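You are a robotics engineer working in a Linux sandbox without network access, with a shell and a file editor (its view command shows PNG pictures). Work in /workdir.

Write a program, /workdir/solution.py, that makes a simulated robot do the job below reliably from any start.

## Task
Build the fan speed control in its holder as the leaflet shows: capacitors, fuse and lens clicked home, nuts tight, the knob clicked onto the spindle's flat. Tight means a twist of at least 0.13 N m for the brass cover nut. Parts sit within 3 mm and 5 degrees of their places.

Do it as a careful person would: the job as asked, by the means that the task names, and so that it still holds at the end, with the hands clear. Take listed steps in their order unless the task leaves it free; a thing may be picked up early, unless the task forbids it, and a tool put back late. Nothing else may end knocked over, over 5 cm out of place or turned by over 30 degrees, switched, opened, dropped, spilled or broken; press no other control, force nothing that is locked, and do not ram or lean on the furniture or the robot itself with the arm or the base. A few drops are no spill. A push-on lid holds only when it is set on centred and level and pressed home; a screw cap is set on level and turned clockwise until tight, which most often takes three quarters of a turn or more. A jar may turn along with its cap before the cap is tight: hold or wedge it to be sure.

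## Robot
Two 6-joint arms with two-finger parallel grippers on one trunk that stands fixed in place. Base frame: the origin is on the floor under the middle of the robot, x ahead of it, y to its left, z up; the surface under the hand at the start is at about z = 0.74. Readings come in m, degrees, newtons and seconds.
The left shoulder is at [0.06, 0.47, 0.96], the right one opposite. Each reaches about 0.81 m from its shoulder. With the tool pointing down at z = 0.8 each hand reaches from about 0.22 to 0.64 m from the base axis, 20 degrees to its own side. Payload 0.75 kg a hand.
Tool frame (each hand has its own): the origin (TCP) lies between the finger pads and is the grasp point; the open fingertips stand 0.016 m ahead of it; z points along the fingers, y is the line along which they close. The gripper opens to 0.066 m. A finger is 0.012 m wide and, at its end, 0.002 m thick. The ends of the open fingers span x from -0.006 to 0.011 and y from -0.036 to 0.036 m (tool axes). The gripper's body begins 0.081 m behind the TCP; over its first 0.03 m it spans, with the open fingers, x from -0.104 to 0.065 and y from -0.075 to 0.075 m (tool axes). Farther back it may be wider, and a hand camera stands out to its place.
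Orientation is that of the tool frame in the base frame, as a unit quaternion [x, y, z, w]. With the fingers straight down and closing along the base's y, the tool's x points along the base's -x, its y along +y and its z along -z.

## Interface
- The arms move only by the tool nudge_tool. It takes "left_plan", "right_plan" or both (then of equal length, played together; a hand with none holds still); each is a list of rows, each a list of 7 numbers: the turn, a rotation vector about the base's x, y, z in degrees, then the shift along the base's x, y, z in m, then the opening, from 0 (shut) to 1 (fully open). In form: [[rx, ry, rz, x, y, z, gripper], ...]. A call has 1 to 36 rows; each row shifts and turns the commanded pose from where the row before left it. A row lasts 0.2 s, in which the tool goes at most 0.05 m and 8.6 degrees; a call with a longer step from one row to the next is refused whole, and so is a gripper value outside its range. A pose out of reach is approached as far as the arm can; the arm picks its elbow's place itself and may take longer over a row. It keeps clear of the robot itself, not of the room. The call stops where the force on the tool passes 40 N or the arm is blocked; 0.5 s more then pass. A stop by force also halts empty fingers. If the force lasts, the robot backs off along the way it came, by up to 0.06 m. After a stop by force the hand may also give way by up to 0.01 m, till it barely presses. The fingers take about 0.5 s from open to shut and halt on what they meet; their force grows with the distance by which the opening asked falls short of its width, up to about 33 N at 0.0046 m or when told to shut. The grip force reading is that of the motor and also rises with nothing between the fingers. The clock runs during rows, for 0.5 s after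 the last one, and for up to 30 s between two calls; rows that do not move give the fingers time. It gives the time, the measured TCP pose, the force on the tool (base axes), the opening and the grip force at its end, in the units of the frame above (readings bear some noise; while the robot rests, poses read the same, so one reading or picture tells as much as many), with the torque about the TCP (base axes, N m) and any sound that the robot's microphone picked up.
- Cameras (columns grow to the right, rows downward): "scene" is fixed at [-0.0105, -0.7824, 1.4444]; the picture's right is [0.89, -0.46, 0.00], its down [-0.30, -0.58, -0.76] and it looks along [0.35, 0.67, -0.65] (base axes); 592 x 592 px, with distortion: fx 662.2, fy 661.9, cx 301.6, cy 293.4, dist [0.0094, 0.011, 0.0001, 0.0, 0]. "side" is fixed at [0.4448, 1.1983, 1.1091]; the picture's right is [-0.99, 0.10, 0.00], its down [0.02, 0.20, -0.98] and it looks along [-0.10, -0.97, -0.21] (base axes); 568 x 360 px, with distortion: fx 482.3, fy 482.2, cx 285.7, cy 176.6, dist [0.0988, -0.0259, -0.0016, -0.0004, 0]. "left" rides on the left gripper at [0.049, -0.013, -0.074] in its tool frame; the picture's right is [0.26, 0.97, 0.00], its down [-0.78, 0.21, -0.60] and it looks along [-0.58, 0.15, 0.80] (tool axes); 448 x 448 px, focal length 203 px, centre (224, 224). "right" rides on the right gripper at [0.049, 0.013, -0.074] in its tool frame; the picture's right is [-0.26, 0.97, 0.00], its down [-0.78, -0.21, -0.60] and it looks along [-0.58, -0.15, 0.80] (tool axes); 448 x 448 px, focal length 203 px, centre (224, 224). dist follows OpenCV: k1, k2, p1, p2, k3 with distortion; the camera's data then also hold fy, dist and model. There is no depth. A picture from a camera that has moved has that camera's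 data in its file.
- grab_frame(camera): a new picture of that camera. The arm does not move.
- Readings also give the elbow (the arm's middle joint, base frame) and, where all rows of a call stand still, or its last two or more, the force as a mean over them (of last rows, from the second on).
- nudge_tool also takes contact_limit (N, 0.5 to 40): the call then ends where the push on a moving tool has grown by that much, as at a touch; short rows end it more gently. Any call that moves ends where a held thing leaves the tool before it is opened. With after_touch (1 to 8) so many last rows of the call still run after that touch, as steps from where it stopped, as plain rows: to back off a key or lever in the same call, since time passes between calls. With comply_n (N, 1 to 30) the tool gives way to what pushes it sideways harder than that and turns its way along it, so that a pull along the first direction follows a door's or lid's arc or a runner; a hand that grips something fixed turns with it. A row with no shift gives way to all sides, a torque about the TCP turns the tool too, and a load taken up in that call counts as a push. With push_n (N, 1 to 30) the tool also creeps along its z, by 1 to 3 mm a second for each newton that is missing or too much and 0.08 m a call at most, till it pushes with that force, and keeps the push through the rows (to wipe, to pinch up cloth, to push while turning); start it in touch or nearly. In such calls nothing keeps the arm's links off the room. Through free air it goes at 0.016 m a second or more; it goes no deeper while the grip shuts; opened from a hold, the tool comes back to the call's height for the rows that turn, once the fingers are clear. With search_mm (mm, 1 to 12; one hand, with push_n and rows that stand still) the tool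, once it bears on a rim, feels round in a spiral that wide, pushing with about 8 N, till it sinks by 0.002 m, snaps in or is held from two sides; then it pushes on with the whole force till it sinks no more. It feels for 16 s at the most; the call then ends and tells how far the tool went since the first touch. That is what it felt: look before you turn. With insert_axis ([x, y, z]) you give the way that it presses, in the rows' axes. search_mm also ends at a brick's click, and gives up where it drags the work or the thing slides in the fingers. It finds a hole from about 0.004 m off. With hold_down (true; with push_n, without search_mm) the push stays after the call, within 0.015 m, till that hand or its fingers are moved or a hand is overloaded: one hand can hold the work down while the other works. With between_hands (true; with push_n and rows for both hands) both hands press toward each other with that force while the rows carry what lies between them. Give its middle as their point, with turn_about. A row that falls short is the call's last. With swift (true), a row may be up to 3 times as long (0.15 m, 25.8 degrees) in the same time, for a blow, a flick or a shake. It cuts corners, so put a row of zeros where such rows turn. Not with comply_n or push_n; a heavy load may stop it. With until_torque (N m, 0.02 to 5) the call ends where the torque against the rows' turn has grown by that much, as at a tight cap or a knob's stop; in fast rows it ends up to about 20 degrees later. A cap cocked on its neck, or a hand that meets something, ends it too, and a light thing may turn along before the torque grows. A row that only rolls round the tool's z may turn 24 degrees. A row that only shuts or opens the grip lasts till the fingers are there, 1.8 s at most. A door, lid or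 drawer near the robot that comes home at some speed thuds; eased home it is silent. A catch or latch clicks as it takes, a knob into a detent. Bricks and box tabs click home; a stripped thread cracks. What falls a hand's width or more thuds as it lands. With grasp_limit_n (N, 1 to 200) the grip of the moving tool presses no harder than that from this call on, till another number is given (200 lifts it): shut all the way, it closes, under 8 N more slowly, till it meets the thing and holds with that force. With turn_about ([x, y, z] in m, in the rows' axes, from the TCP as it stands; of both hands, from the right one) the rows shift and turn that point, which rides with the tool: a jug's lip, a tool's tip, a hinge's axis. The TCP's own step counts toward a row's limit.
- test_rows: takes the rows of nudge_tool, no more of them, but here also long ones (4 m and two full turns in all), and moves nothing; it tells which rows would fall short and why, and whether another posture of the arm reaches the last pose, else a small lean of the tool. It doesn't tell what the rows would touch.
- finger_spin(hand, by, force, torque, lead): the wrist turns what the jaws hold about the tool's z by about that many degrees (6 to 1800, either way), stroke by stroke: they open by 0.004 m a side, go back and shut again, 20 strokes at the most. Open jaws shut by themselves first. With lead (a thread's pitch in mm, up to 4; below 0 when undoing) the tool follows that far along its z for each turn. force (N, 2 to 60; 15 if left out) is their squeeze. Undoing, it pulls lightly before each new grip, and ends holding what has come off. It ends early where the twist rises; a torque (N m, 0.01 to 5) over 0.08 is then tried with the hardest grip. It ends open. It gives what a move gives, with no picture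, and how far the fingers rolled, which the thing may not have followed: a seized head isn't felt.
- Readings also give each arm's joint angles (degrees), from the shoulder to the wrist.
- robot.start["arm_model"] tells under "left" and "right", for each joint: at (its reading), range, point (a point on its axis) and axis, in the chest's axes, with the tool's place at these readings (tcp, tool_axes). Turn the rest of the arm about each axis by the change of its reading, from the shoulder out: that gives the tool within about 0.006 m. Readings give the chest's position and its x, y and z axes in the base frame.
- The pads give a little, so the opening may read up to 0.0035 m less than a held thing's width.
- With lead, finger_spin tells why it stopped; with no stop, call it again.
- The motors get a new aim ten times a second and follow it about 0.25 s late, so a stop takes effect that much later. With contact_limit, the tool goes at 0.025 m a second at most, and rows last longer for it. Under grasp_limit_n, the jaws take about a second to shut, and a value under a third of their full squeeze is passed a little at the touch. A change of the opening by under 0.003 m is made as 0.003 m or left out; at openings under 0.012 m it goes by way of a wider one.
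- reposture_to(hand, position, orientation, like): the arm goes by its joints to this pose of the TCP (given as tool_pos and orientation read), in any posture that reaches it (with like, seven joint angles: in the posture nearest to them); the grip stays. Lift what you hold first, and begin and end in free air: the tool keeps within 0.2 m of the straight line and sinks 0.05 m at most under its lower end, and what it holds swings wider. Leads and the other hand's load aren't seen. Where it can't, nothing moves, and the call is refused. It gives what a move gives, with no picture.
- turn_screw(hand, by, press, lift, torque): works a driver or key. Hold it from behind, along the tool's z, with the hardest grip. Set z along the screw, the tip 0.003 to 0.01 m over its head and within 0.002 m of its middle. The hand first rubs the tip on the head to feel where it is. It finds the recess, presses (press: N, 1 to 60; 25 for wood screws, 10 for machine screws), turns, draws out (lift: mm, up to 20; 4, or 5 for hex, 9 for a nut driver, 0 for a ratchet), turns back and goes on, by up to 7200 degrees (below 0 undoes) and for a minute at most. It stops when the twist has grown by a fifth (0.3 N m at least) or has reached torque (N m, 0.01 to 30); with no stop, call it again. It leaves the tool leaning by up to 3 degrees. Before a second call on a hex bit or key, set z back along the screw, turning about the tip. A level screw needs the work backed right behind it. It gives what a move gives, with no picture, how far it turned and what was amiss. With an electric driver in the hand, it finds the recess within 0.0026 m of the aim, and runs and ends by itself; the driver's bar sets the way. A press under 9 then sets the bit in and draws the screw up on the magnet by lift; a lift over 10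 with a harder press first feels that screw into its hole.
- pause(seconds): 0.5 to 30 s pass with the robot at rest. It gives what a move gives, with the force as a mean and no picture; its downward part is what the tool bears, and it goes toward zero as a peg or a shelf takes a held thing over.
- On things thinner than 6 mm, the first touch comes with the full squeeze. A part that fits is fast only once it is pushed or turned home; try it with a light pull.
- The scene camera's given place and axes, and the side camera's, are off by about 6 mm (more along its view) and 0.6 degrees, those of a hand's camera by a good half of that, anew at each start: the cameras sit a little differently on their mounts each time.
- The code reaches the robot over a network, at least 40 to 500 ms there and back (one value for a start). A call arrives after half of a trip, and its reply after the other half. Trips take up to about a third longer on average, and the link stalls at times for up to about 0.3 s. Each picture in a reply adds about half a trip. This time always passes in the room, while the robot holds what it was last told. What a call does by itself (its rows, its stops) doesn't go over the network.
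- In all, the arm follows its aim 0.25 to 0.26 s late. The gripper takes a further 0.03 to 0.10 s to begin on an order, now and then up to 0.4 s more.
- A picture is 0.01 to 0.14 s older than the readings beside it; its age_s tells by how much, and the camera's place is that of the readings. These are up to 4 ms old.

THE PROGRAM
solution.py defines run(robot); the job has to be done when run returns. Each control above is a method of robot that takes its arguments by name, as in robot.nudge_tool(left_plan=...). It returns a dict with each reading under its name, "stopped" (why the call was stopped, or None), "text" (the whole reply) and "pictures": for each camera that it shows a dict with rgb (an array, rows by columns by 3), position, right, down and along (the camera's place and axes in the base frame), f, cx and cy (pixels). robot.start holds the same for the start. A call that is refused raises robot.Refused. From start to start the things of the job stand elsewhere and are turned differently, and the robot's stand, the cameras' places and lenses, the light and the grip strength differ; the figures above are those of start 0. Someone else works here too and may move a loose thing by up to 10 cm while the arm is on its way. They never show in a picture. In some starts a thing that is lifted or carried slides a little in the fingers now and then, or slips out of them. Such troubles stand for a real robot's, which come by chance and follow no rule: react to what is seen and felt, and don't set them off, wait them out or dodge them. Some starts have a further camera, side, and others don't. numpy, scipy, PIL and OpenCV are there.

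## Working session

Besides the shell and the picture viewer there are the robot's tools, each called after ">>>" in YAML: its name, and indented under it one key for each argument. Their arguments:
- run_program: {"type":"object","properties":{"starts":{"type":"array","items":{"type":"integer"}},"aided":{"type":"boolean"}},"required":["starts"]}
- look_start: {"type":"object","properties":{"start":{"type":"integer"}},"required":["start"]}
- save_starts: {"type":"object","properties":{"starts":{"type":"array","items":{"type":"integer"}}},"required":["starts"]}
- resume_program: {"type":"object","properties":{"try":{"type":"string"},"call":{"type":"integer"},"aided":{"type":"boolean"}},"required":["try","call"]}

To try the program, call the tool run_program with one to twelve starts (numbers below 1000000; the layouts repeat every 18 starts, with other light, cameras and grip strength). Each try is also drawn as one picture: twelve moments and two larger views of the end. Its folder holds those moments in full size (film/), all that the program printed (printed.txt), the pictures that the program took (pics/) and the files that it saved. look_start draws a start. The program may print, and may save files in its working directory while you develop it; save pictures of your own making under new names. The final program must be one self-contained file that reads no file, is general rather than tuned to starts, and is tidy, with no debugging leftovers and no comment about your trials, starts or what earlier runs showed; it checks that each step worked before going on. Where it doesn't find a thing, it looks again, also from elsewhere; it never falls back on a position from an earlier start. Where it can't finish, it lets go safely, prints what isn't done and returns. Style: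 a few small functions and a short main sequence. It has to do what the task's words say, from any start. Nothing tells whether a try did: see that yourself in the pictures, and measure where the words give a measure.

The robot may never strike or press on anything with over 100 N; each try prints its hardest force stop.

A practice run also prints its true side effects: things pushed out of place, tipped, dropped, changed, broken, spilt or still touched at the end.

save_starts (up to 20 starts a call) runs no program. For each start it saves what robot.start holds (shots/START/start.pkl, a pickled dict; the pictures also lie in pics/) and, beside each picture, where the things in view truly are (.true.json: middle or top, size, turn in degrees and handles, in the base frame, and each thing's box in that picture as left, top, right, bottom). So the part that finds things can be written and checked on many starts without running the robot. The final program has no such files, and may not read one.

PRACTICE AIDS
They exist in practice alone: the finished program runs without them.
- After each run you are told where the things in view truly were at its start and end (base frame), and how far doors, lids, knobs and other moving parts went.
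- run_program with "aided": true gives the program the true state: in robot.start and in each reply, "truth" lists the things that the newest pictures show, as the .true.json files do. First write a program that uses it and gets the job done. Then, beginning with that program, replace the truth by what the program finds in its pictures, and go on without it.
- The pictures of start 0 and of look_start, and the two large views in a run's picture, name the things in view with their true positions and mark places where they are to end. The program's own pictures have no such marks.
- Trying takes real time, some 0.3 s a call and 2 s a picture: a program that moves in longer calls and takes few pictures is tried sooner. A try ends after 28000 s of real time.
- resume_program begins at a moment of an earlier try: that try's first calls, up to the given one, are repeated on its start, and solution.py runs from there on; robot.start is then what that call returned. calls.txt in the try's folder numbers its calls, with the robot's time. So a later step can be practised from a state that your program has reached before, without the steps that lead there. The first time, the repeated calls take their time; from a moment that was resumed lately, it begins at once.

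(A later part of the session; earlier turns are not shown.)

```bash
cd /workdir && cp -r src src_017 && wc -l src/*.py dev.py && cat mk && cat src/work.py
```

```text
   241 src/arm.py
   248 src/find.py
    59 src/geo.py
    57 src/kin.py
    85 src/main.py
    55 src/models.py
   141 src/parts.py
   165 src/plan.py
   108 src/room.py
   152 src/setup.py
   115 src/solid.py
   163 src/vision.py
   281 src/work.py
   105 dev.py
  1975 total
#!/bin/bash
# mk extra... : src files in order + extras -> solution.py
cd /workdir; cat $(for f in $(cat order); do echo src/$f.py; done) "$@" > solution.py; python -m py_compile solution.py && wc -l solution.py


# ---------------------------------------------------------------- picking up and putting down

def see_load(room, arm, part, fresh=False):
    """Check how the part sits in the fingers; what is known of that is only given up for a much better match."""
    view, = room.prepare([arm.look()], part.name)
    tool = arm.tool
    held, pinch = tool @ arm.load[1], apply(tool, FINGERTIP)
    across = unit(np.cross(tool[:3, 1], pinch - view.camera[:3, 3]))
    frame = pose(np.c_[across, tool[:3, 1], np.cross(across, tool[:3, 1])])

    def fit(lean, freedom, reaches):
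        T = shift(pinch) @ turn(tool[:3, 1], lean) @ shift(-pinch) @ held
        lever = np.block([[np.eye(3), -cross_matrix(pinch - T[:3, 3])], [np.zeros((3, 3)), np.eye(3)]])
        return refine([view], part.shape, T, lever.T @ spread(*freedom, frame) @ lever, reaches)

    kept = fit(0, (.01, .01), (1.5,))
    shifted = fit(0, ((2, .3, .01), (.5, .01, .5)), (12, 8, 5, 3, 2, 1.5))
    turned = max((fit(lean, ((1, .3, .02), (.5, 8, .5)), (9, 6, 4, 2, 1.5)) for lean in (0, 14, -14, 30, -30)),
                 key=lambda fit: fit.share)
    best = shifted if shifted.share > kept.share + (0 if fresh else .1) else kept
    best = turned if turned.share > max(kept.share, shifted.share) + .2 else best
    report('load', part.name, [f is best for f in (kept, shifted, turned)].index(True), np.array([f.share for f in (kept, shifted, turned)]), mmdeg(step_between(arm.load[1], inverse(tool) @ best.pose)), views=[view], part=part, T=best.pose, held=held)
    if best.share < .2:
        raise Setback(f'the {part.name} does not show in the fingers as it should')
    arm.load = (part.shape, inverse(tool) @ best.pose)
    if turn_apart(np.eye(4)[None], held, best.pose) > 7:
        raise Setback(f'the {part.name} has turned in the fingers')
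    return view


def approach(room, part, carry):
    """Bring the open hand before the part; gives the tool pose to grip it at, as now seen."""
    arm, before = carry.arm, room.pose_of(part.name)
    room.take_turn(arm)
    arm.opening = max(carry.opening, .045)
    room.travel(arm, arm.joints(carry.pick @ shift(-BACK_OFF * Z)))
    views = room.prepare([arm.look()], part.name)
    fit = refine(views, part.shape, before, spread((1.5, 1.5, .3), (.1, .1, 2)), (7, 5, 3, 2, 1.5))
    report('approach', part.name, fit.share, mmdeg(step_between(before, fit.pose)), views=views, part=part, T=fit.pose)
    if fit.share < .3:
        raise Setback(f'the {part.name} is not where it was')
    return fit.pose @ inverse(before) @ carry.pick


def pick(room, part, carry, tool):
    arm, arm.opening = carry.arm, carry.opening
    Stroke(arm, tool, FINGERTIP).reach(tool, (1.1, 1.1, 1.6))
    arm.grip(0)
    report('gripped', arm.width * 1e3, carry.width * 1e3)
    if abs(arm.width - carry.width + MM) > 3 * MM:
        arm.grip(carry.opening)
        raise Setback(f'the fingers missed the {part.name}')
    off = step_between(shift(FINGERTIP), inverse(arm.tool) @ tool @ shift(FINGERTIP)) * [1, 0, 1, 0, 1, 0]
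    arm.load, arm.heard = (part.shape, nudged(shift(FINGERTIP), off) @ inverse(carry.grasp @ shift(FINGERTIP))), ''
    del room.things[part.name]
    arm.glide(shift(lift_for(part) * Z) @ arm.tool, .2)
    see_load(room, arm, part, fresh=True)


def let_go(room, arm, part):
    room.things[part.name] = (part.shape, arm.tool @ arm.load[1])
    arm.load = None
    arm.grip(arm.width + 6.5 * MM)
    arm.glide(arm.tool @ shift(-BACK_OFF * Z), .25)


def put(room, arm, part, target):
    """Set the part down on the table."""
    room.travel(arm, arm.joints(shift(25 * MM * Z) @ target @ inverse(arm.load[1])))
    tool = shift(3 * MM * Z) @ target @ inverse(arm.load[1])
    stroke = Stroke(arm, tool, apply(arm.load[1], part.shape.middle))
    stroke.reach(tool, 2, 2)
    stroke.go(3.5 * MM)
    report('put', mmdeg(step_between(target, arm.tool @ arm.load[1])))
    let_go(room, arm, part)


def free_hand(room, arm):
    """After a setback: rise from whatever is near, and set down what the hand still holds."""
    part = next((part for part in PARTS if arm.load and part.shape is arm.load[0]), None)
    if part and arm.width < 2.5 * MM:
        room.things[part.name] = (part.shape, part.resting(part.rests[0], np.r_[apply(arm.tool, FINGERTIP)[:2], TABLE_Z]))
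        part = arm.load = None
    if not part and arm.opening == 0:
        arm.grip(arm.width + 10 * MM)
    if room.clearance(arm, arm.q, arm.width, arm.load)[0] < 8 * MM:
        arm.glide(shift(lift_for(part or PARTS[0]) * Z) @ arm.tool, .2)
    if part:
        put(room, arm, part, free_stop(room, arm, part))


def loose_beside(room, part, within):
    """The other loose parts that come this near the part, nearest first."""
    points = apply(room.pose_of(part.name), part.shape.skin_points)
    gaps = {other: other.shape.distance(apply(inverse(room.pose_of(other.name)), points)).min() for other in PARTS
            if other is not part and other.name in room.things.keys() - room.fitted}
    return sorted((other for other in gaps if gaps[other] < within), key=gaps.get)


def lying_on(room, part):
    return [other for other in loose_beside(room, part, 5 * MM) if np.isfinite(
        cast([room.things[part.name]], apply(room.pose_of(other.name), other.shape.middle), -Z[None])[0][0])]


def make_room(room, part):
    """Move what lies on the part to a free spot; else the part itself, else what lies beside it."""
    for other in lying_on(room, part) or [part, *loose_beside(room, part, 25 * MM)]:
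        if other is not part:
            locate(room, other)
        carry = any_carry(room, other)
        if carry:
            report('aside', other.name, carry.arm.side, carry.width * 1e3, describe(carry.pick))
            tool = approach(room, other, carry)
            with room.trying(other, carry.grasp):
                pick(room, other, carry, tool)
            return put(room, carry.arm, other, free_stop(room, carry.arm, other))
    raise Setback(f'no hand gets at the {part.name}')


# ---------------------------------------------------------------- fitting

HOVER = 2.5 * MM


def see_assembly(room, view):
    """The base's pose as this picture has it, judged by the cover once that is on."""
    name, shape = ('cover', room.things['cover'][0]) if 'cover' in room.fitted else ('base', BASE)
    others = [thing for key, thing in room.things.items() if key != name]
    loads = [(arm.load[0], arm.tool @ arm.load[1]) for arm in room.arms if arm.load]
    view.expect(others + loads + [(HOLDER, room.pose_of('base'))])
    fit = refine([view], shape, room.pose_of(name), spread((1.2, 1.2, .2), (.05, .05, .4)), (6, 4, 3, 2, 1.5))
    report('assembly', fit.share, mmdeg(step_between(room.pose_of(name), fit.pose)), views=[view], shape=name, T=fit.pose)
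    return fit.pose if fit.share > .3 else room.pose_of(name)


def hover(room, arm, part, place):
    """Bring the part just over its place. Gives the stroke that does so, and the place as now seen."""
    above = lambda home: shift((part.entry + HOVER) * Z) @ home @ inverse(arm.load[1])
    room.travel(arm, arm.joints(shift(2 * Stroke.LENGTH * Z) @ above(room.pose_of('base') @ place)))
    home = see_assembly(room, see_load(room, arm, part)) @ place
    stroke = Stroke(arm, above(home), arm.load[1][:3, 3])
    stroke.reach(above(home), (.7, .7, 1.2), 3)
    missed = stroke.miss(above(home))
    home = see_assembly(room, see_load(room, arm, part)) @ place
    stroke.correct(stroke.miss(above(home)) - missed)
    return stroke, home


def feelers(part):
    """Steps aside from the place, and turns, at which to feel for it: first none, then a widening spiral."""
    radii, count = np.r_[[0] * 4, np.linspace(.6, 3, 21)], np.arange(25)
    return np.c_[radii[:, None] * MM * turn(Z, 137.5 * count)[:, :3, 0], np.zeros((25, 2)),
                 np.radians(part.wiggle) * (count % 3 - 1) * (radii > 0)]


def push_in(part, stroke, height, rim, aimed):
    """Follow the part down while it gives way, then press it. True if it is home."""
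    arm, bottom = stroke.arm, part.entry + HOVER
    while stroke.depth < bottom and height() < rim + HOVER - stroke.depth + 1.5 * MM and not arm.clicked:
        stroke.press(min(stroke.depth + max(2.5 * MM, part.entry / 6), bottom), 2.5)
        report('lowered', stroke.depth * 1e3, height() * 1e3, arm.force)
    for force in (8, 15, 19, 23, 27) if part.clicks else (5,):
        entered = height() < rim - 2 * MM
        if arm.clicked or not (entered or aimed and force <= 15):
            break
        stroke.press(stroke.depth, force)
        report('press', force, height() * 1e3, arm.force)
    low = height() < part.slack + rim - part.entry
    if low or entered or aimed:
        stroke.press(stroke.depth, 0)
    return arm.clicked if part.clicks else low


def seat(room, arm, part, place):
    """Feel for the part's place with light strokes, and push it home there."""
    stroke, home = hover(room, arm, part, place)
    height = lambda: (arm.tool @ arm.load[1])[2, 3] - home[2, 3]
    steps, landings, sunk = feelers(part), [part.entry], 0
    for step, following in zip(steps, steps[1:]):
        stroke.go(HOVER + 2.5 * MM, 2.5)
        miss = stroke.miss(nudged(home, step) @ inverse(arm.load[1])) * [1, 1, 0, 0, 0, 1]
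        report('peck', step[:2] * 1e3, mmdeg(step_between(home, arm.tool @ arm.load[1])), arm.force)
        landings.append(height())
        rim = max(part.entry, np.percentile(landings, 70, method='lower'))
        if push_in(part, stroke, height, rim, np.linalg.norm(miss[:2]) < 1.3 * MM):
            return
        sunk += height() < rim - part.entry / 2
        if sunk == 3:
            break
        stroke.correct(.5 * miss + following - step)
    if part.clicks or sunk < 3:
        raise Setback(f'the {part.name} does not go home')


def in_place(room, part):
    aside, above, turned = off_place(room, part, room.pose_of(part.name))
    report('off', part.name, aside * 1e3, above * 1e3, turned)
    return aside < 2.5 * MM and above < (part.slack if part in NUTS else 2.5 * MM) and turned < 4.5


def see_placed(room, arm, part):
    """Measure the part against the assembly, from two sides."""
    home, views = room.pose_of('base') @ part.place, [arm.look()]
    arm.opening = FULL_WIDTH
    views += filter(None, [look_at(room, arm, apply(home, part.shape.middle), .125 + part.shape.radii.max() * .8, views, -.3)])
    for view in views:
        view.camera = room.pose_of('base') @ inverse(see_assembly(room, view)) @ view.camera
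    room.prepare(views, part.name)
    fits = [refine(views, part.shape, shift(share * part.entry * Z) @ home, spread(2, 3), (7, 5, 3, 2, 1.5)) for share in (0, .4, 1)]
    best = max(fits, key=lambda fit: fit.share)
    report('placed', part.name, np.array([f.share for f in fits]), mmdeg(step_between(home, best.pose)), truth_of(part, home), views=views, part=part, T=best.pose)
    if best.share < .33:
        raise Setback(f'the {part.name} does not show in its place')
    room.things[part.name] = (part.shape, best.pose)


# ---------------------------------------------------------------- turning the nuts

NUT_OPENING = 28 * MM


def sweep_for(room, part):
    """The arm, and its tool poses in a row, that turn the nut clockwise as far as may be in one go."""
    headings, best = np.arange(360, -360, -5), (0,)
    centre = apply(room.pose_of(part.name), 18 * MM * Z)
    for arm, tilt, flip in product(room.arms, range(0, 56, 5), (0, 180)):
        tools = hand_pose(centre, headings, tilt, flip) @ shift(4 * MM * Z - FINGERTIP)
        q = arm.joints(tools)
        good = (strain(q) < 1.1) & np.r_[True, np.abs(np.diff(q, axis=0)).max(1) < 12]
        if good.any():
            good[good] = room.clearance(arm, q[good], NUT_OPENING, ignore=[part.name], far=5 * MM) > 3 * MM
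        for run in np.split(np.arange(len(q)), np.flatnonzero(~good)):
            run = run[1:][max(0, len(run) - 31) // 2:][:30]
            if len(run) > 5:
                best = max(best, (len(run) * (1 - tilt / 200), arm, tools[run]), key=lambda option: option[0])
    if len(best) == 1:
        raise Setback(f'no hand can turn the {part.name}')
    return best[1:]


def see_nut(room, arm, part):
    """Where the nut's foot is now."""
    views = room.prepare([arm.look()], part.name)
    fit = refine(views, part.shape, room.pose_of(part.name), spread(1, .1), (4, 3, 2, 1.5))
    report('nut', fit.share, off_place(room, part, fit.pose)[1] * 1e3, truth_of(part, fit.pose), views=views, part=part, T=fit.pose)
    if fit.share < .33:
        raise Setback(f'the {part.name} does not show on its stud')
    room.things[part.name] = (part.shape, shift(fit.pose[:3, 3]))
    return fit.pose[:3, 3]


def tighten(room, part):
    """Turn the nut, stroke by stroke, till it is down and the hardest grip slips on it against a firm twist."""
    foot = room.pose_of(part.name)[:3, 3]
    room.things[part.name] = (part.shape, shift(foot))
    arm, tools = sweep_for(room, part)
    report('sweep', arm.side, len(tools) * 5, describe(tools[0]), describe(tools[-1]))
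    room.take_turn(arm)
    arm.opening = NUT_OPENING
    room.travel(arm, arm.joints(tools[0] @ shift(-BACK_OFF * Z)))
    tools, foot = shift(-foot) @ tools, see_nut(room, arm, part)
    Stroke(arm, shift(foot) @ tools[0], FINGERTIP).reach(shift(foot) @ tools[0], (1.1, 1.1, 1.6))
    angles, heights, twists = -5. * np.arange(len(tools)), [], []
    per_turn = int(360 / -angles[-1]) + 1
    for _ in range(14 * per_turn):
        arm.grip(0)
        arm.follow(arm.joints(shift(foot + np.outer(angles, Z) * MM / 150) @ turn(Z, angles) @ shift(-foot) @ arm.tool), .7)
        twists.append(arm.torque[2])
        report('turned', REPLY[0][arm.side + '_grasp_force'], arm.width * 1e3, 'M', arm.torque, 'F', arm.force)
        arm.grip(NUT_OPENING)
        arm.follow(arm.joints(shift(foot) @ tools[::-1]))
        foot = see_nut(room, arm, part)
        heights.append(off_place(room, part, shift(foot))[1])
        strokes = per_turn * (2 if np.median(twists[-4:]) > np.median(twists[:5]) + .08 else 4)
        if len(heights) > strokes and heights[-1] > heights[-1 - strokes] - .7 * MM:
            break
    arm.glide(arm.tool @ shift(-BACK_OFF * Z), .25)
    if heights[-1] > 2 * MM:
        raise Setback(f'the {part.name} does not run down its stud')
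```

```bash
cd /workdir && cat src/main.py && cat dev.py && cat src/parts.py
```

```text
# ---------------------------------------------------------------- the job

def deliver(room, part, carry):
    """Seat the held part, let go of it and make sure that it sits right."""
    try:
        seat(room, carry.arm, part, inverse(room.pose_of('base')) @ carry.target)
    except Setback:
        if not (part.clicks and carry.arm.clicked):
            raise
    if part.clicks:
        room.fitted.add(part.name)
    let_go(room, carry.arm, part)
    if not part.clicks:
        see_placed(room, carry.arm, part)
        if not in_place(room, part):
            raise Setback(f'the {part.name} does not sit right')


def carry_on(room, part):
    """Take the part one carry nearer its place; True once it sits there."""
    locate(room, part)
    if not part.clicks and in_place(room, part):
        return True
    carry = None if lying_on(room, part) else next_carry(room, part, room.pose_of('base') @ part.place)
    if carry is None:
        make_room(room, part)
        return False
    report('carry', part.name, carry.arm.side, carry.width * 1e3, describe(carry.pick), describe(carry.target @ carry.grasp), carry.last)
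    tool = approach(room, part, carry)
    with room.trying(part, carry.grasp):
        pick(room, part, carry, tool)
        if carry.last:
            deliver(room, part, carry)
        else:
            put(room, carry.arm, part, carry.target)
    return carry.last


def install(room, part):
    """One go at fitting the part; True once it is fitted."""
    if part.name not in room.fitted and not carry_on(room, part):
        return False
    if part in NUTS:
        checkpoint(room, 'on', part.name)
        tighten(room, part)
    room.fitted.add(part.name)
    room.things[part.name] = (part.shape, room.pose_of('base') @ part.place)
    return True


def keep_at(room, step, *what):
    """Repeat the step till it is through; after a setback free the hands and begin anew."""
    for _ in range(12):
        try:
            for arm in room.arms:
                free_hand(room, arm)
            if step(room, *what):
                return True
        except Setback as setback:
            print(f'Setback: {setback}.')
            report('SETBACK', str(setback))
            checkpoint(room, 'setback')
    return False


def withdraw(room):
    for arm in room.arms:
        free_hand(room, arm)
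        room.park(arm)
    return True


def run(robot):
    room = Room(robot)
    if keep_at(room, get_to_know):
        checkpoint(room, 'known')
        for part in PARTS:
            if not keep_at(room, install, part):
                break
            checkpoint(room, 'done', part.name)
    keep_at(room, withdraw)
    missing = [part.name for part in PARTS if part.name not in room.fitted]
    print(f'Not fitted: {", ".join(missing)}.' if missing else 'The fan speed control is built.')


import pickle, time, traceback, re
np.set_printoptions(suppress=True, linewidth=200, precision=2)
LOG = []
QUIET = {'sight', 'survey', 'close', 'mount'}
def _vd(view): return dict(pic=view.picture, camera=view.camera, colour=view.table_colour, hand=view.hand, truth=view.truth)
def report(*words, view=None, views=None, part=None, **data):
    if words[0] not in QUIET: print('%5.0f' % CLOCK[0], *[round(float(w), 2) if isinstance(w, (float, np.floating)) else w for w in words], flush=True)
    if view is not None or data or views or words[0] == 'SETBACK':
        entry = dict(kind='report', new=1, tag=words[0], words=words, t=CLOCK[0], **data)
        if view is not None: entry.update(_vd(view))
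        if views: entry.update(views=[_vd(v) for v in views])
        if ROOM: entry.update(things={n: T for n, (s, T) in ROOM[0].things.items()})
        if part: entry.update(part=part.name)
        LOG.append(entry)
CLOCK, TRUTH, ROOM, REPLY = [0.], [None], [], [None]
MOUNT0 = {}
_View_init, _look, _read, _Arm_init, _Room_init = View.__init__, Arm.look, Arm.read, Arm.__init__, Room.__init__
def _vi(self, picture, *a):
    _View_init(self, picture, *a); self.picture = picture
View.__init__ = _vi
def _ri(self, robot):
    _Room_init(self, robot); ROOM[:] = [self]
Room.__init__ = _ri
_KEYS = set()
class _Spy:
    def __init__(s, robot): s._r = robot
    def __getattr__(s, n):
        f = getattr(s._r, n)
        if not callable(f) or isinstance(f, type): return f
        def g(**k):
            r = f(**k); NCALL[0] += 1; CLOCK[0] = r.get('clock', CLOCK[0]) or CLOCK[0]; TRUTH[0] = r.get('truth') or TRUTH[0]; REPLY[0] = r
            for key in set(r) - _KEYS:
                if len(_KEYS) > 15 and not re.search('mean force|joints allow|taken|heard', key): print('   new key', key, str(r[key])[:200] if key not in ('truth', 'pictures') else '')
            _KEYS.update(r)
            heard = [l for l in r['text'].split('\n') if re.search('sound|heard|click|thud|crack', l.lower())]
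            if heard: print('%5.0f' % CLOCK[0], 'SOUND', heard)
            if r.get('stopped'): print('%5.0f' % CLOCK[0], 'STOPPED', r['stopped'])
            return r
        return g
def _ai(self, robot, side):
    _Arm_init(self, _Spy(robot), side); MOUNT0[side] = self.mount; TRUTH[0] = robot.start.get('truth')
Arm.__init__ = _ai
def _lk(self):
    v = _look(self); v.hand = dict(side=self.side, tool=self.tool, width=self.width, q=self.q); v.truth = TRUTH[0]; return v
Arm.look = _lk
def _rd(self, reply):
    _read(self, reply)
    if hasattr(self, 'mount'): LOG.append(dict(kind='move', h=self.side, q=self.q, aim=self.aim, T=self.tool, F=self.force, M=self.torque, w=self.width, t=CLOCK[0]))
Arm.read = _rd
_command = Arm.command
def _cm(self, aims, **o):
    _command(self, aims, **o); LOG[-1].update(aim=self.aim, sent=True, load=self.load is not None)
Arm.command = _cm
def dump(): pickle.dump(LOG, open('log.pkl', 'wb'))
def truth(name, tr=None):
    tr = tr or TRUTH[0] or []; tr = tr['things'] if isinstance(tr, dict) else tr
    return [t for t in tr if name in t['name']]
def describe(T):
    z = T[:3, 2]; return 'h%.0f t%.0f %s' % (np.degrees(np.arctan2(z[1], z[0])), np.degrees(np.arccos(-z[2])), 'top' if T[2, 0] > 0 else 'low')
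def mmdeg(step): return step * np.repeat([1e3, 57.3], 3)

NCALL = [0]
def checkpoint(room, *tag):
    shapes = {n: s.corners for n, (s, T) in room.things.items() if n == 'table'}
    arms = [{k: v for k, v in vars(a).items() if k not in ('robot', 'load')} for a in room.arms]
    loads = [a.load and ([p.name for p in PARTS if p.shape is a.load[0]][0], a.load[1]) for a in room.arms]
    extra = {k: v for k, v in vars(room).items() if k not in ('arms', 'things')}
    pickle.dump(dict(n=NCALL[0], clock=CLOCK[0], poses={n: T for n, (s, T) in room.things.items()}, shapes=shapes, arms=arms, loads=loads, extra=extra, tag=tag), open(f'ck{NCALL[0]}.pkl', 'wb'))
    print('%5.0f' % CLOCK[0], 'CK', NCALL[0], *tag, flush=True)
def restore(robot, path):
    d = pickle.load(open(path, 'rb')); room = Room.__new__(Room); ROOM[:] = [room]
    shapes = dict(base=FIXTURE, tray=TRAY, leaflet=LEAFLET, wall=WALL, stand=STAND, table=Shape([Solid(d['shapes']['table'] / MM, TABLE, 999)]), **{p.name: p.shape for p in PARTS})
    room.things = {n: (shapes[n], T) for n, T in d['poses'].items()}; room.failed_grasps = {p.name: [] for p in PARTS}; vars(room).update(d['extra']); room.arms = []
    for state, load in zip(d['arms'], d['loads']):
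        a = Arm.__new__(Arm); vars(a).update(state); a.robot = _Spy(robot); a.load = load and (shapes[load[0]], load[1]); room.arms.append(a)
    NCALL[0], CLOCK[0] = d['n'], d['clock']
    return room, d['tag']
def resumed(robot):
    """The checkpoint that fits the clock of a resumed try."""
    import glob
    clock = robot.start.get('clock') or 0
    if clock < 1: return None
    for path in sorted(glob.glob('/workdir/runs/*/ck*.pkl'), reverse=True):
        d = pickle.load(open(path, 'rb'))
        if abs(d['clock'] - clock) < .06:
            print('resumed', path); return restore(robot, path)
    raise SystemExit('no checkpoint at %s' % clock)
TN={'blue capacitor':'blue film','yellow capacitor':'yellow film','red capacitor':'red film','contact disc':'disc','cover':'cream','near nut':'nut','far nut':'nut'}
def truth_of(part, T):
    t = min(truth(TN.get(part.name, part.name)), key=lambda t: np.linalg.norm(t['centre'] - T[:3, 3]), default=None)
    return t and (t['centre'], t['yaw'], t['tilt'])
_run, _Room = run, Room
def run(robot):
    global Room, get_to_know
    t0 = time.time(); got = resumed(robot)
    if got: Room, get_to_know = (lambda robot: got[0]), (lambda room: True)
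    try: _run(robot)
    except Exception: traceback.print_exc(file=__import__('sys').stdout)
    finally:
        dump(); print('real', time.time() - t0, 'cpu', time.process_time())
    for e in LOG:
        if e.get('tag') == 'SETBACK': print(e['t'], e['words'])
    print(' ' * 2500)


# ---------------------------------------------------------------- the parts, their places and ways to hold them

FINGERTIP = np.array([3.4, 0, 15.5]) * MM
UP, FLAT, DOWN = turn(X, [0, 90, 180])


def pinches(centre, axes, width, depths, cost=0., fitting=True):
    """Grasps that close along the axes round the centre, from all sides: (tool pose, width, cost, good for fitting)."""
    rows = []
    for axis, pitch, flip, depth in product(axes, np.arange(0, 360, 7.5), (0, 180), depths):
        across = np.cross(axis, Z) if abs(axis[2]) < .5 else X
        frame = pose(np.c_[across, axis, np.cross(across, axis)], np.multiply(centre, MM))
        tool = frame @ turn(Y, pitch) @ turn(Z, flip) @ shift(depth * MM * Z - FINGERTIP)
        rows.append((tool, width * MM, cost + .1 * (depths[-1] - depth), fitting))
    return rows


def level_axes(angles):
    return [turn(Z, angle)[:3, 0] for angle in angles]


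class Part:
    """place: its pose on the base. twins: how many turns about z look alike. entry: mm above its place at which it
    first meets the rest. slack: mm above its place at which it may be let go. clicks: whether it must click home.
    wiggle: degrees by which to feel for its key. stops: in which of its ways to rest it may be put down.
    lines: thin features that tell how it is turned."""

    def __init__(self, name, solids, place, twins, rests, grasps, entry, slack=2.5, clicks=False, wiggle=0, stops=(0,), lines=()):
        self.name, self.shape, self.place, self.clicks = name, Shape(solids), place, clicks
        self.entry, self.slack, self.wiggle, self.round = entry * MM, slack * MM, wiggle, twins > 2
        self.twins, self.rests, self.all_grasps = turn(Z, np.arange(twins) * 360 / twins), rests, grasps
        self.paint, self.stops, self.lines = solids[0].paint, [rests[k] for k in stops], np.array(lines) * MM
        if self.round and len(solids) == 1:
            self.twins = np.r_[self.twins, self.twins @ shift(2 * self.shape.middle) @ DOWN]
        self.pointed = len(lines) == 1
        self.look_alikes = turn(Z, np.arange(0, 360, 15)) if self.pointed else self.twins

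    @cached_property
    def grasps(self):
        """Tool poses, widths, costs and fitness for fitting of the grasps in which only the pads touch the part."""
        tools, widths, costs, fitting = (np.array(column) for column in zip(*self.all_grasps))
        points = apply(inverse(tools), np.r_[self.shape.skin_points, self.shape.corners])
        gaps = []
        for finger, side in zip(FINGERS, (-1, 1)):
            opened = side * (widths[:, None, None] / 2 + 3 * MM) * Y
            gaps += [finger.distance(points - opened, 3 * MM).min(1),
                     self.shape.distance(apply(tools, finger.corners + opened), 3 * MM).min(1)]
        gap = np.min(gaps, 0) / MM
        free = (HAND_BODY.distance(points).min(1) > 4 * MM) & (gap > 1.5)
        return tools[free], widths[free], (costs + 1.2 * (2.8 - gap).clip(0))[free], fitting[free]

    def resting(self, rest, position):
        """Its pose when it rests in this way with its middle above the position."""
        centred = rest @ shift(-self.shape.middle)
        return shift(position - apply(centred, self.shape.corners)[:, 2].min() * Z) @ centred


def at(x, y, z, yaw=0):
    return shift(np.array([x, y, z]) * MM) @ turn(Z, yaw)


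def plug_body(paint, width, depth, height, span):
    return [block((-width / 2, width / 2), (-depth / 2, depth / 2), (0, height), paint)] + [
        lathe([(.95, 0), (.95, -5), (.5, -6)], STEEL, (x, 0), 8) for x in (-span / 2, span / 2)]


def pin_lines(span):
    return [((x, 0, -1.8), (x, 0, -5.2)) for x in (-span / 2, span / 2)]


def capacitor(colour, paint, width, depth, height, span, x):
    low, high, depths = (0, 0, 7.5), (0, 0, height - 6), (0, 2)
    grasps = pinches(low, [X], width, depths) + pinches(high, [X], width, depths, .7)
    grasps += pinches(low, [Y], depth, (0, 2, 4.5), -.3) + pinches(high, [Y], depth, (0, 2, 4.5))
    grasps += sum((pinches((off, 0, height / 2), [Z], height, depths, .7, False) for off in (-4, -2, 0, 2, 4)), [])
    return Part(f'{colour} capacitor', plug_body(paint, width, depth, height, span), at(x, 42, 7, 90), 2,
                [FLAT, turn(Y, 90), DOWN], grasps, 6, clicks=True, stops=(0, 1), lines=pin_lines(span))


def fuse():
    solids = plug_body(WHITE, 33.7, 12.4, 8.8, 22) + [block((-12.8, 12.8), (-3.8, 3.8), (8.8, 20.9), WHITE)]
    grasps = pinches((0, 0, 5), [X], 33.7, (0, 2)) + pinches((0, 0, 15.5), [X], 25.6, (0, 2), .8)
    grasps += pinches((0, 0, 15.5), [Y], 7.6, (0, 2, 4)) + pinches((0, 0, 10), [Z], 20.9, (0, 2), .7, False)
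    return Part('fuse', solids, at(0, 71, 7), 2, [FLAT, turn(Y, 90), DOWN], grasps, 6, clicks=True, lines=pin_lines(22))


def disc():
    top = (8.3, 8.43)
    solids = [rod(28.1, (0, 8.4), WHITE, sides=40), rod(6.5, top, BARE), rod(2.4, top, BARE, (-19, 0), 12)]
    solids += [rod(3.64, (8.3, 8.7), BRASS, 19 * axis[:2], 16) for axis in level_axes(range(-80, 81, 40))]
    return Part('contact disc', solids, at(0, -38, 0), 1, [UP], pinches((0, 0, 5), level_axes(range(0, 180, 10)), 56.2, (0, 2)), 10, wiggle=3)


def spindle():
    solids = [rod(7.9, (8.7, 15.9), BLACK), rod(2.9, (0, 8.7), STEEL, sides=16), rod(2.9, (15.9, 58.5), STEEL, sides=16),
              block((7.4, 22.5), (-3.1, 3.1), (10, 11), BRASS)]
    axes = level_axes(range(0, 180, 15))
    return Part('spindle', solids, at(0, -38, 1.3), 1, [UP] + [turn(X, 96) @ turn(Z, roll) for roll in range(-10, 200, 35)],
                pinches((0, 0, 28), axes, 5.8, (2, 7)), 8.7, stops=(1,))


def spring():
    return Part('spring', [rod(6.2, (0, 15.6), STEEL)], at(0, -38, 17.2), 24, [UP, FLAT],
                pinches((0, 0, 8.5), [X], 12.6, (2, 4.5)) + pinches((0, 0, 7.8), [Z], 15.6, (2, 4.5), .5, False), 42.6, 20)


def cover():
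    solids = [block((-55, 55), (-85, 85), (0, 37.8), CREAM, 3), rod(26.8, (37.8, 45.8), CREAM, (0, -38), 40),
              rod(3.3, (45.7, 45.83), BARE, (0, -38), 16),
              lathe([(4.1, 37.8), (4.1, 44.3), (2.8, 46.3)], CREAM, (16, 52), 16)]
    solids += [rod(2.8, (37.7, 37.83), BARE, (x, 8), 16) for x in (-44, 44)]
    grasps = sum((pinches((0, -38, height), level_axes([90 + off]), 53.6, [1], abs(off) / 30 + (height - 41) / 4)
                  for off in range(-30, 31, 10) for height in (41.5, 42.5, 43.5, 44.5)), [])
    return Part('cover', solids, at(0, 0, 0), 1, [UP], grasps, 24)


def nut(name, x):
    solids = [lathe([(8, 11.6), (8.8, 12.6), (8.8, 23), (8, 24)], BRASS), rod(5.45, (0, 11.6), BRASS),
              rod(2.8, (-.03, .1), BARE, sides=12)]
    grasps = pinches((0, 0, 18), [X], 17.6, (2, 4.5, 7)) + pinches((0, 0, 12), [Z], 24, (2, 4.5), .5, False)
    return Part(name, solids, at(x, 8, 37.8), 24, [FLAT, DOWN, UP], grasps, 12.7, 7)


def lens():
    solids = [lathe([(7.9, 0), (7.9, 10.1), (5.1, 13.7)], RED), rod(4, (-.03, .1), BARE, sides=12)]
    return Part('lens', solids, at(16, 52, 37.8), 24, [UP, FLAT, DOWN],
                pinches((0, 0, 6.5), [X], 15.8, (0, 2, 4.5)), 8.5, clicks=True)


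def knob():
    solids = [lathe([(15.7, 0), (15.7, 15), (13.7, 17.7)], BLACK, sides=32), block((3, 13.7), (-1.3, 1.3), (17.6, 17.9), WHITE)]
    grasps = pinches((0, 0, 8), level_axes(range(0, 180, 10)), 31.4, (2, 5))
    return Part('knob', solids, at(0, -38, 47), 1, [UP], grasps, 13, clicks=True, wiggle=3, lines=[((4.5, 0, 17.9), (12, 0, 17.9))])


NUTS = [nut('near nut', -44), nut('far nut', 44)]
PARTS = [capacitor('blue', BLUE, 33.6, 13.5, 23.7, 24, 28.5), capacitor('yellow', YELLOW, 29.8, 11.4, 20.9, 20, 0),
         capacitor('red', RED, 25.7, 10.4, 17.7, 16, -28.5), fuse(), disc(), spindle(), spring(), cover(),
         *NUTS, lens(), knob()]
```

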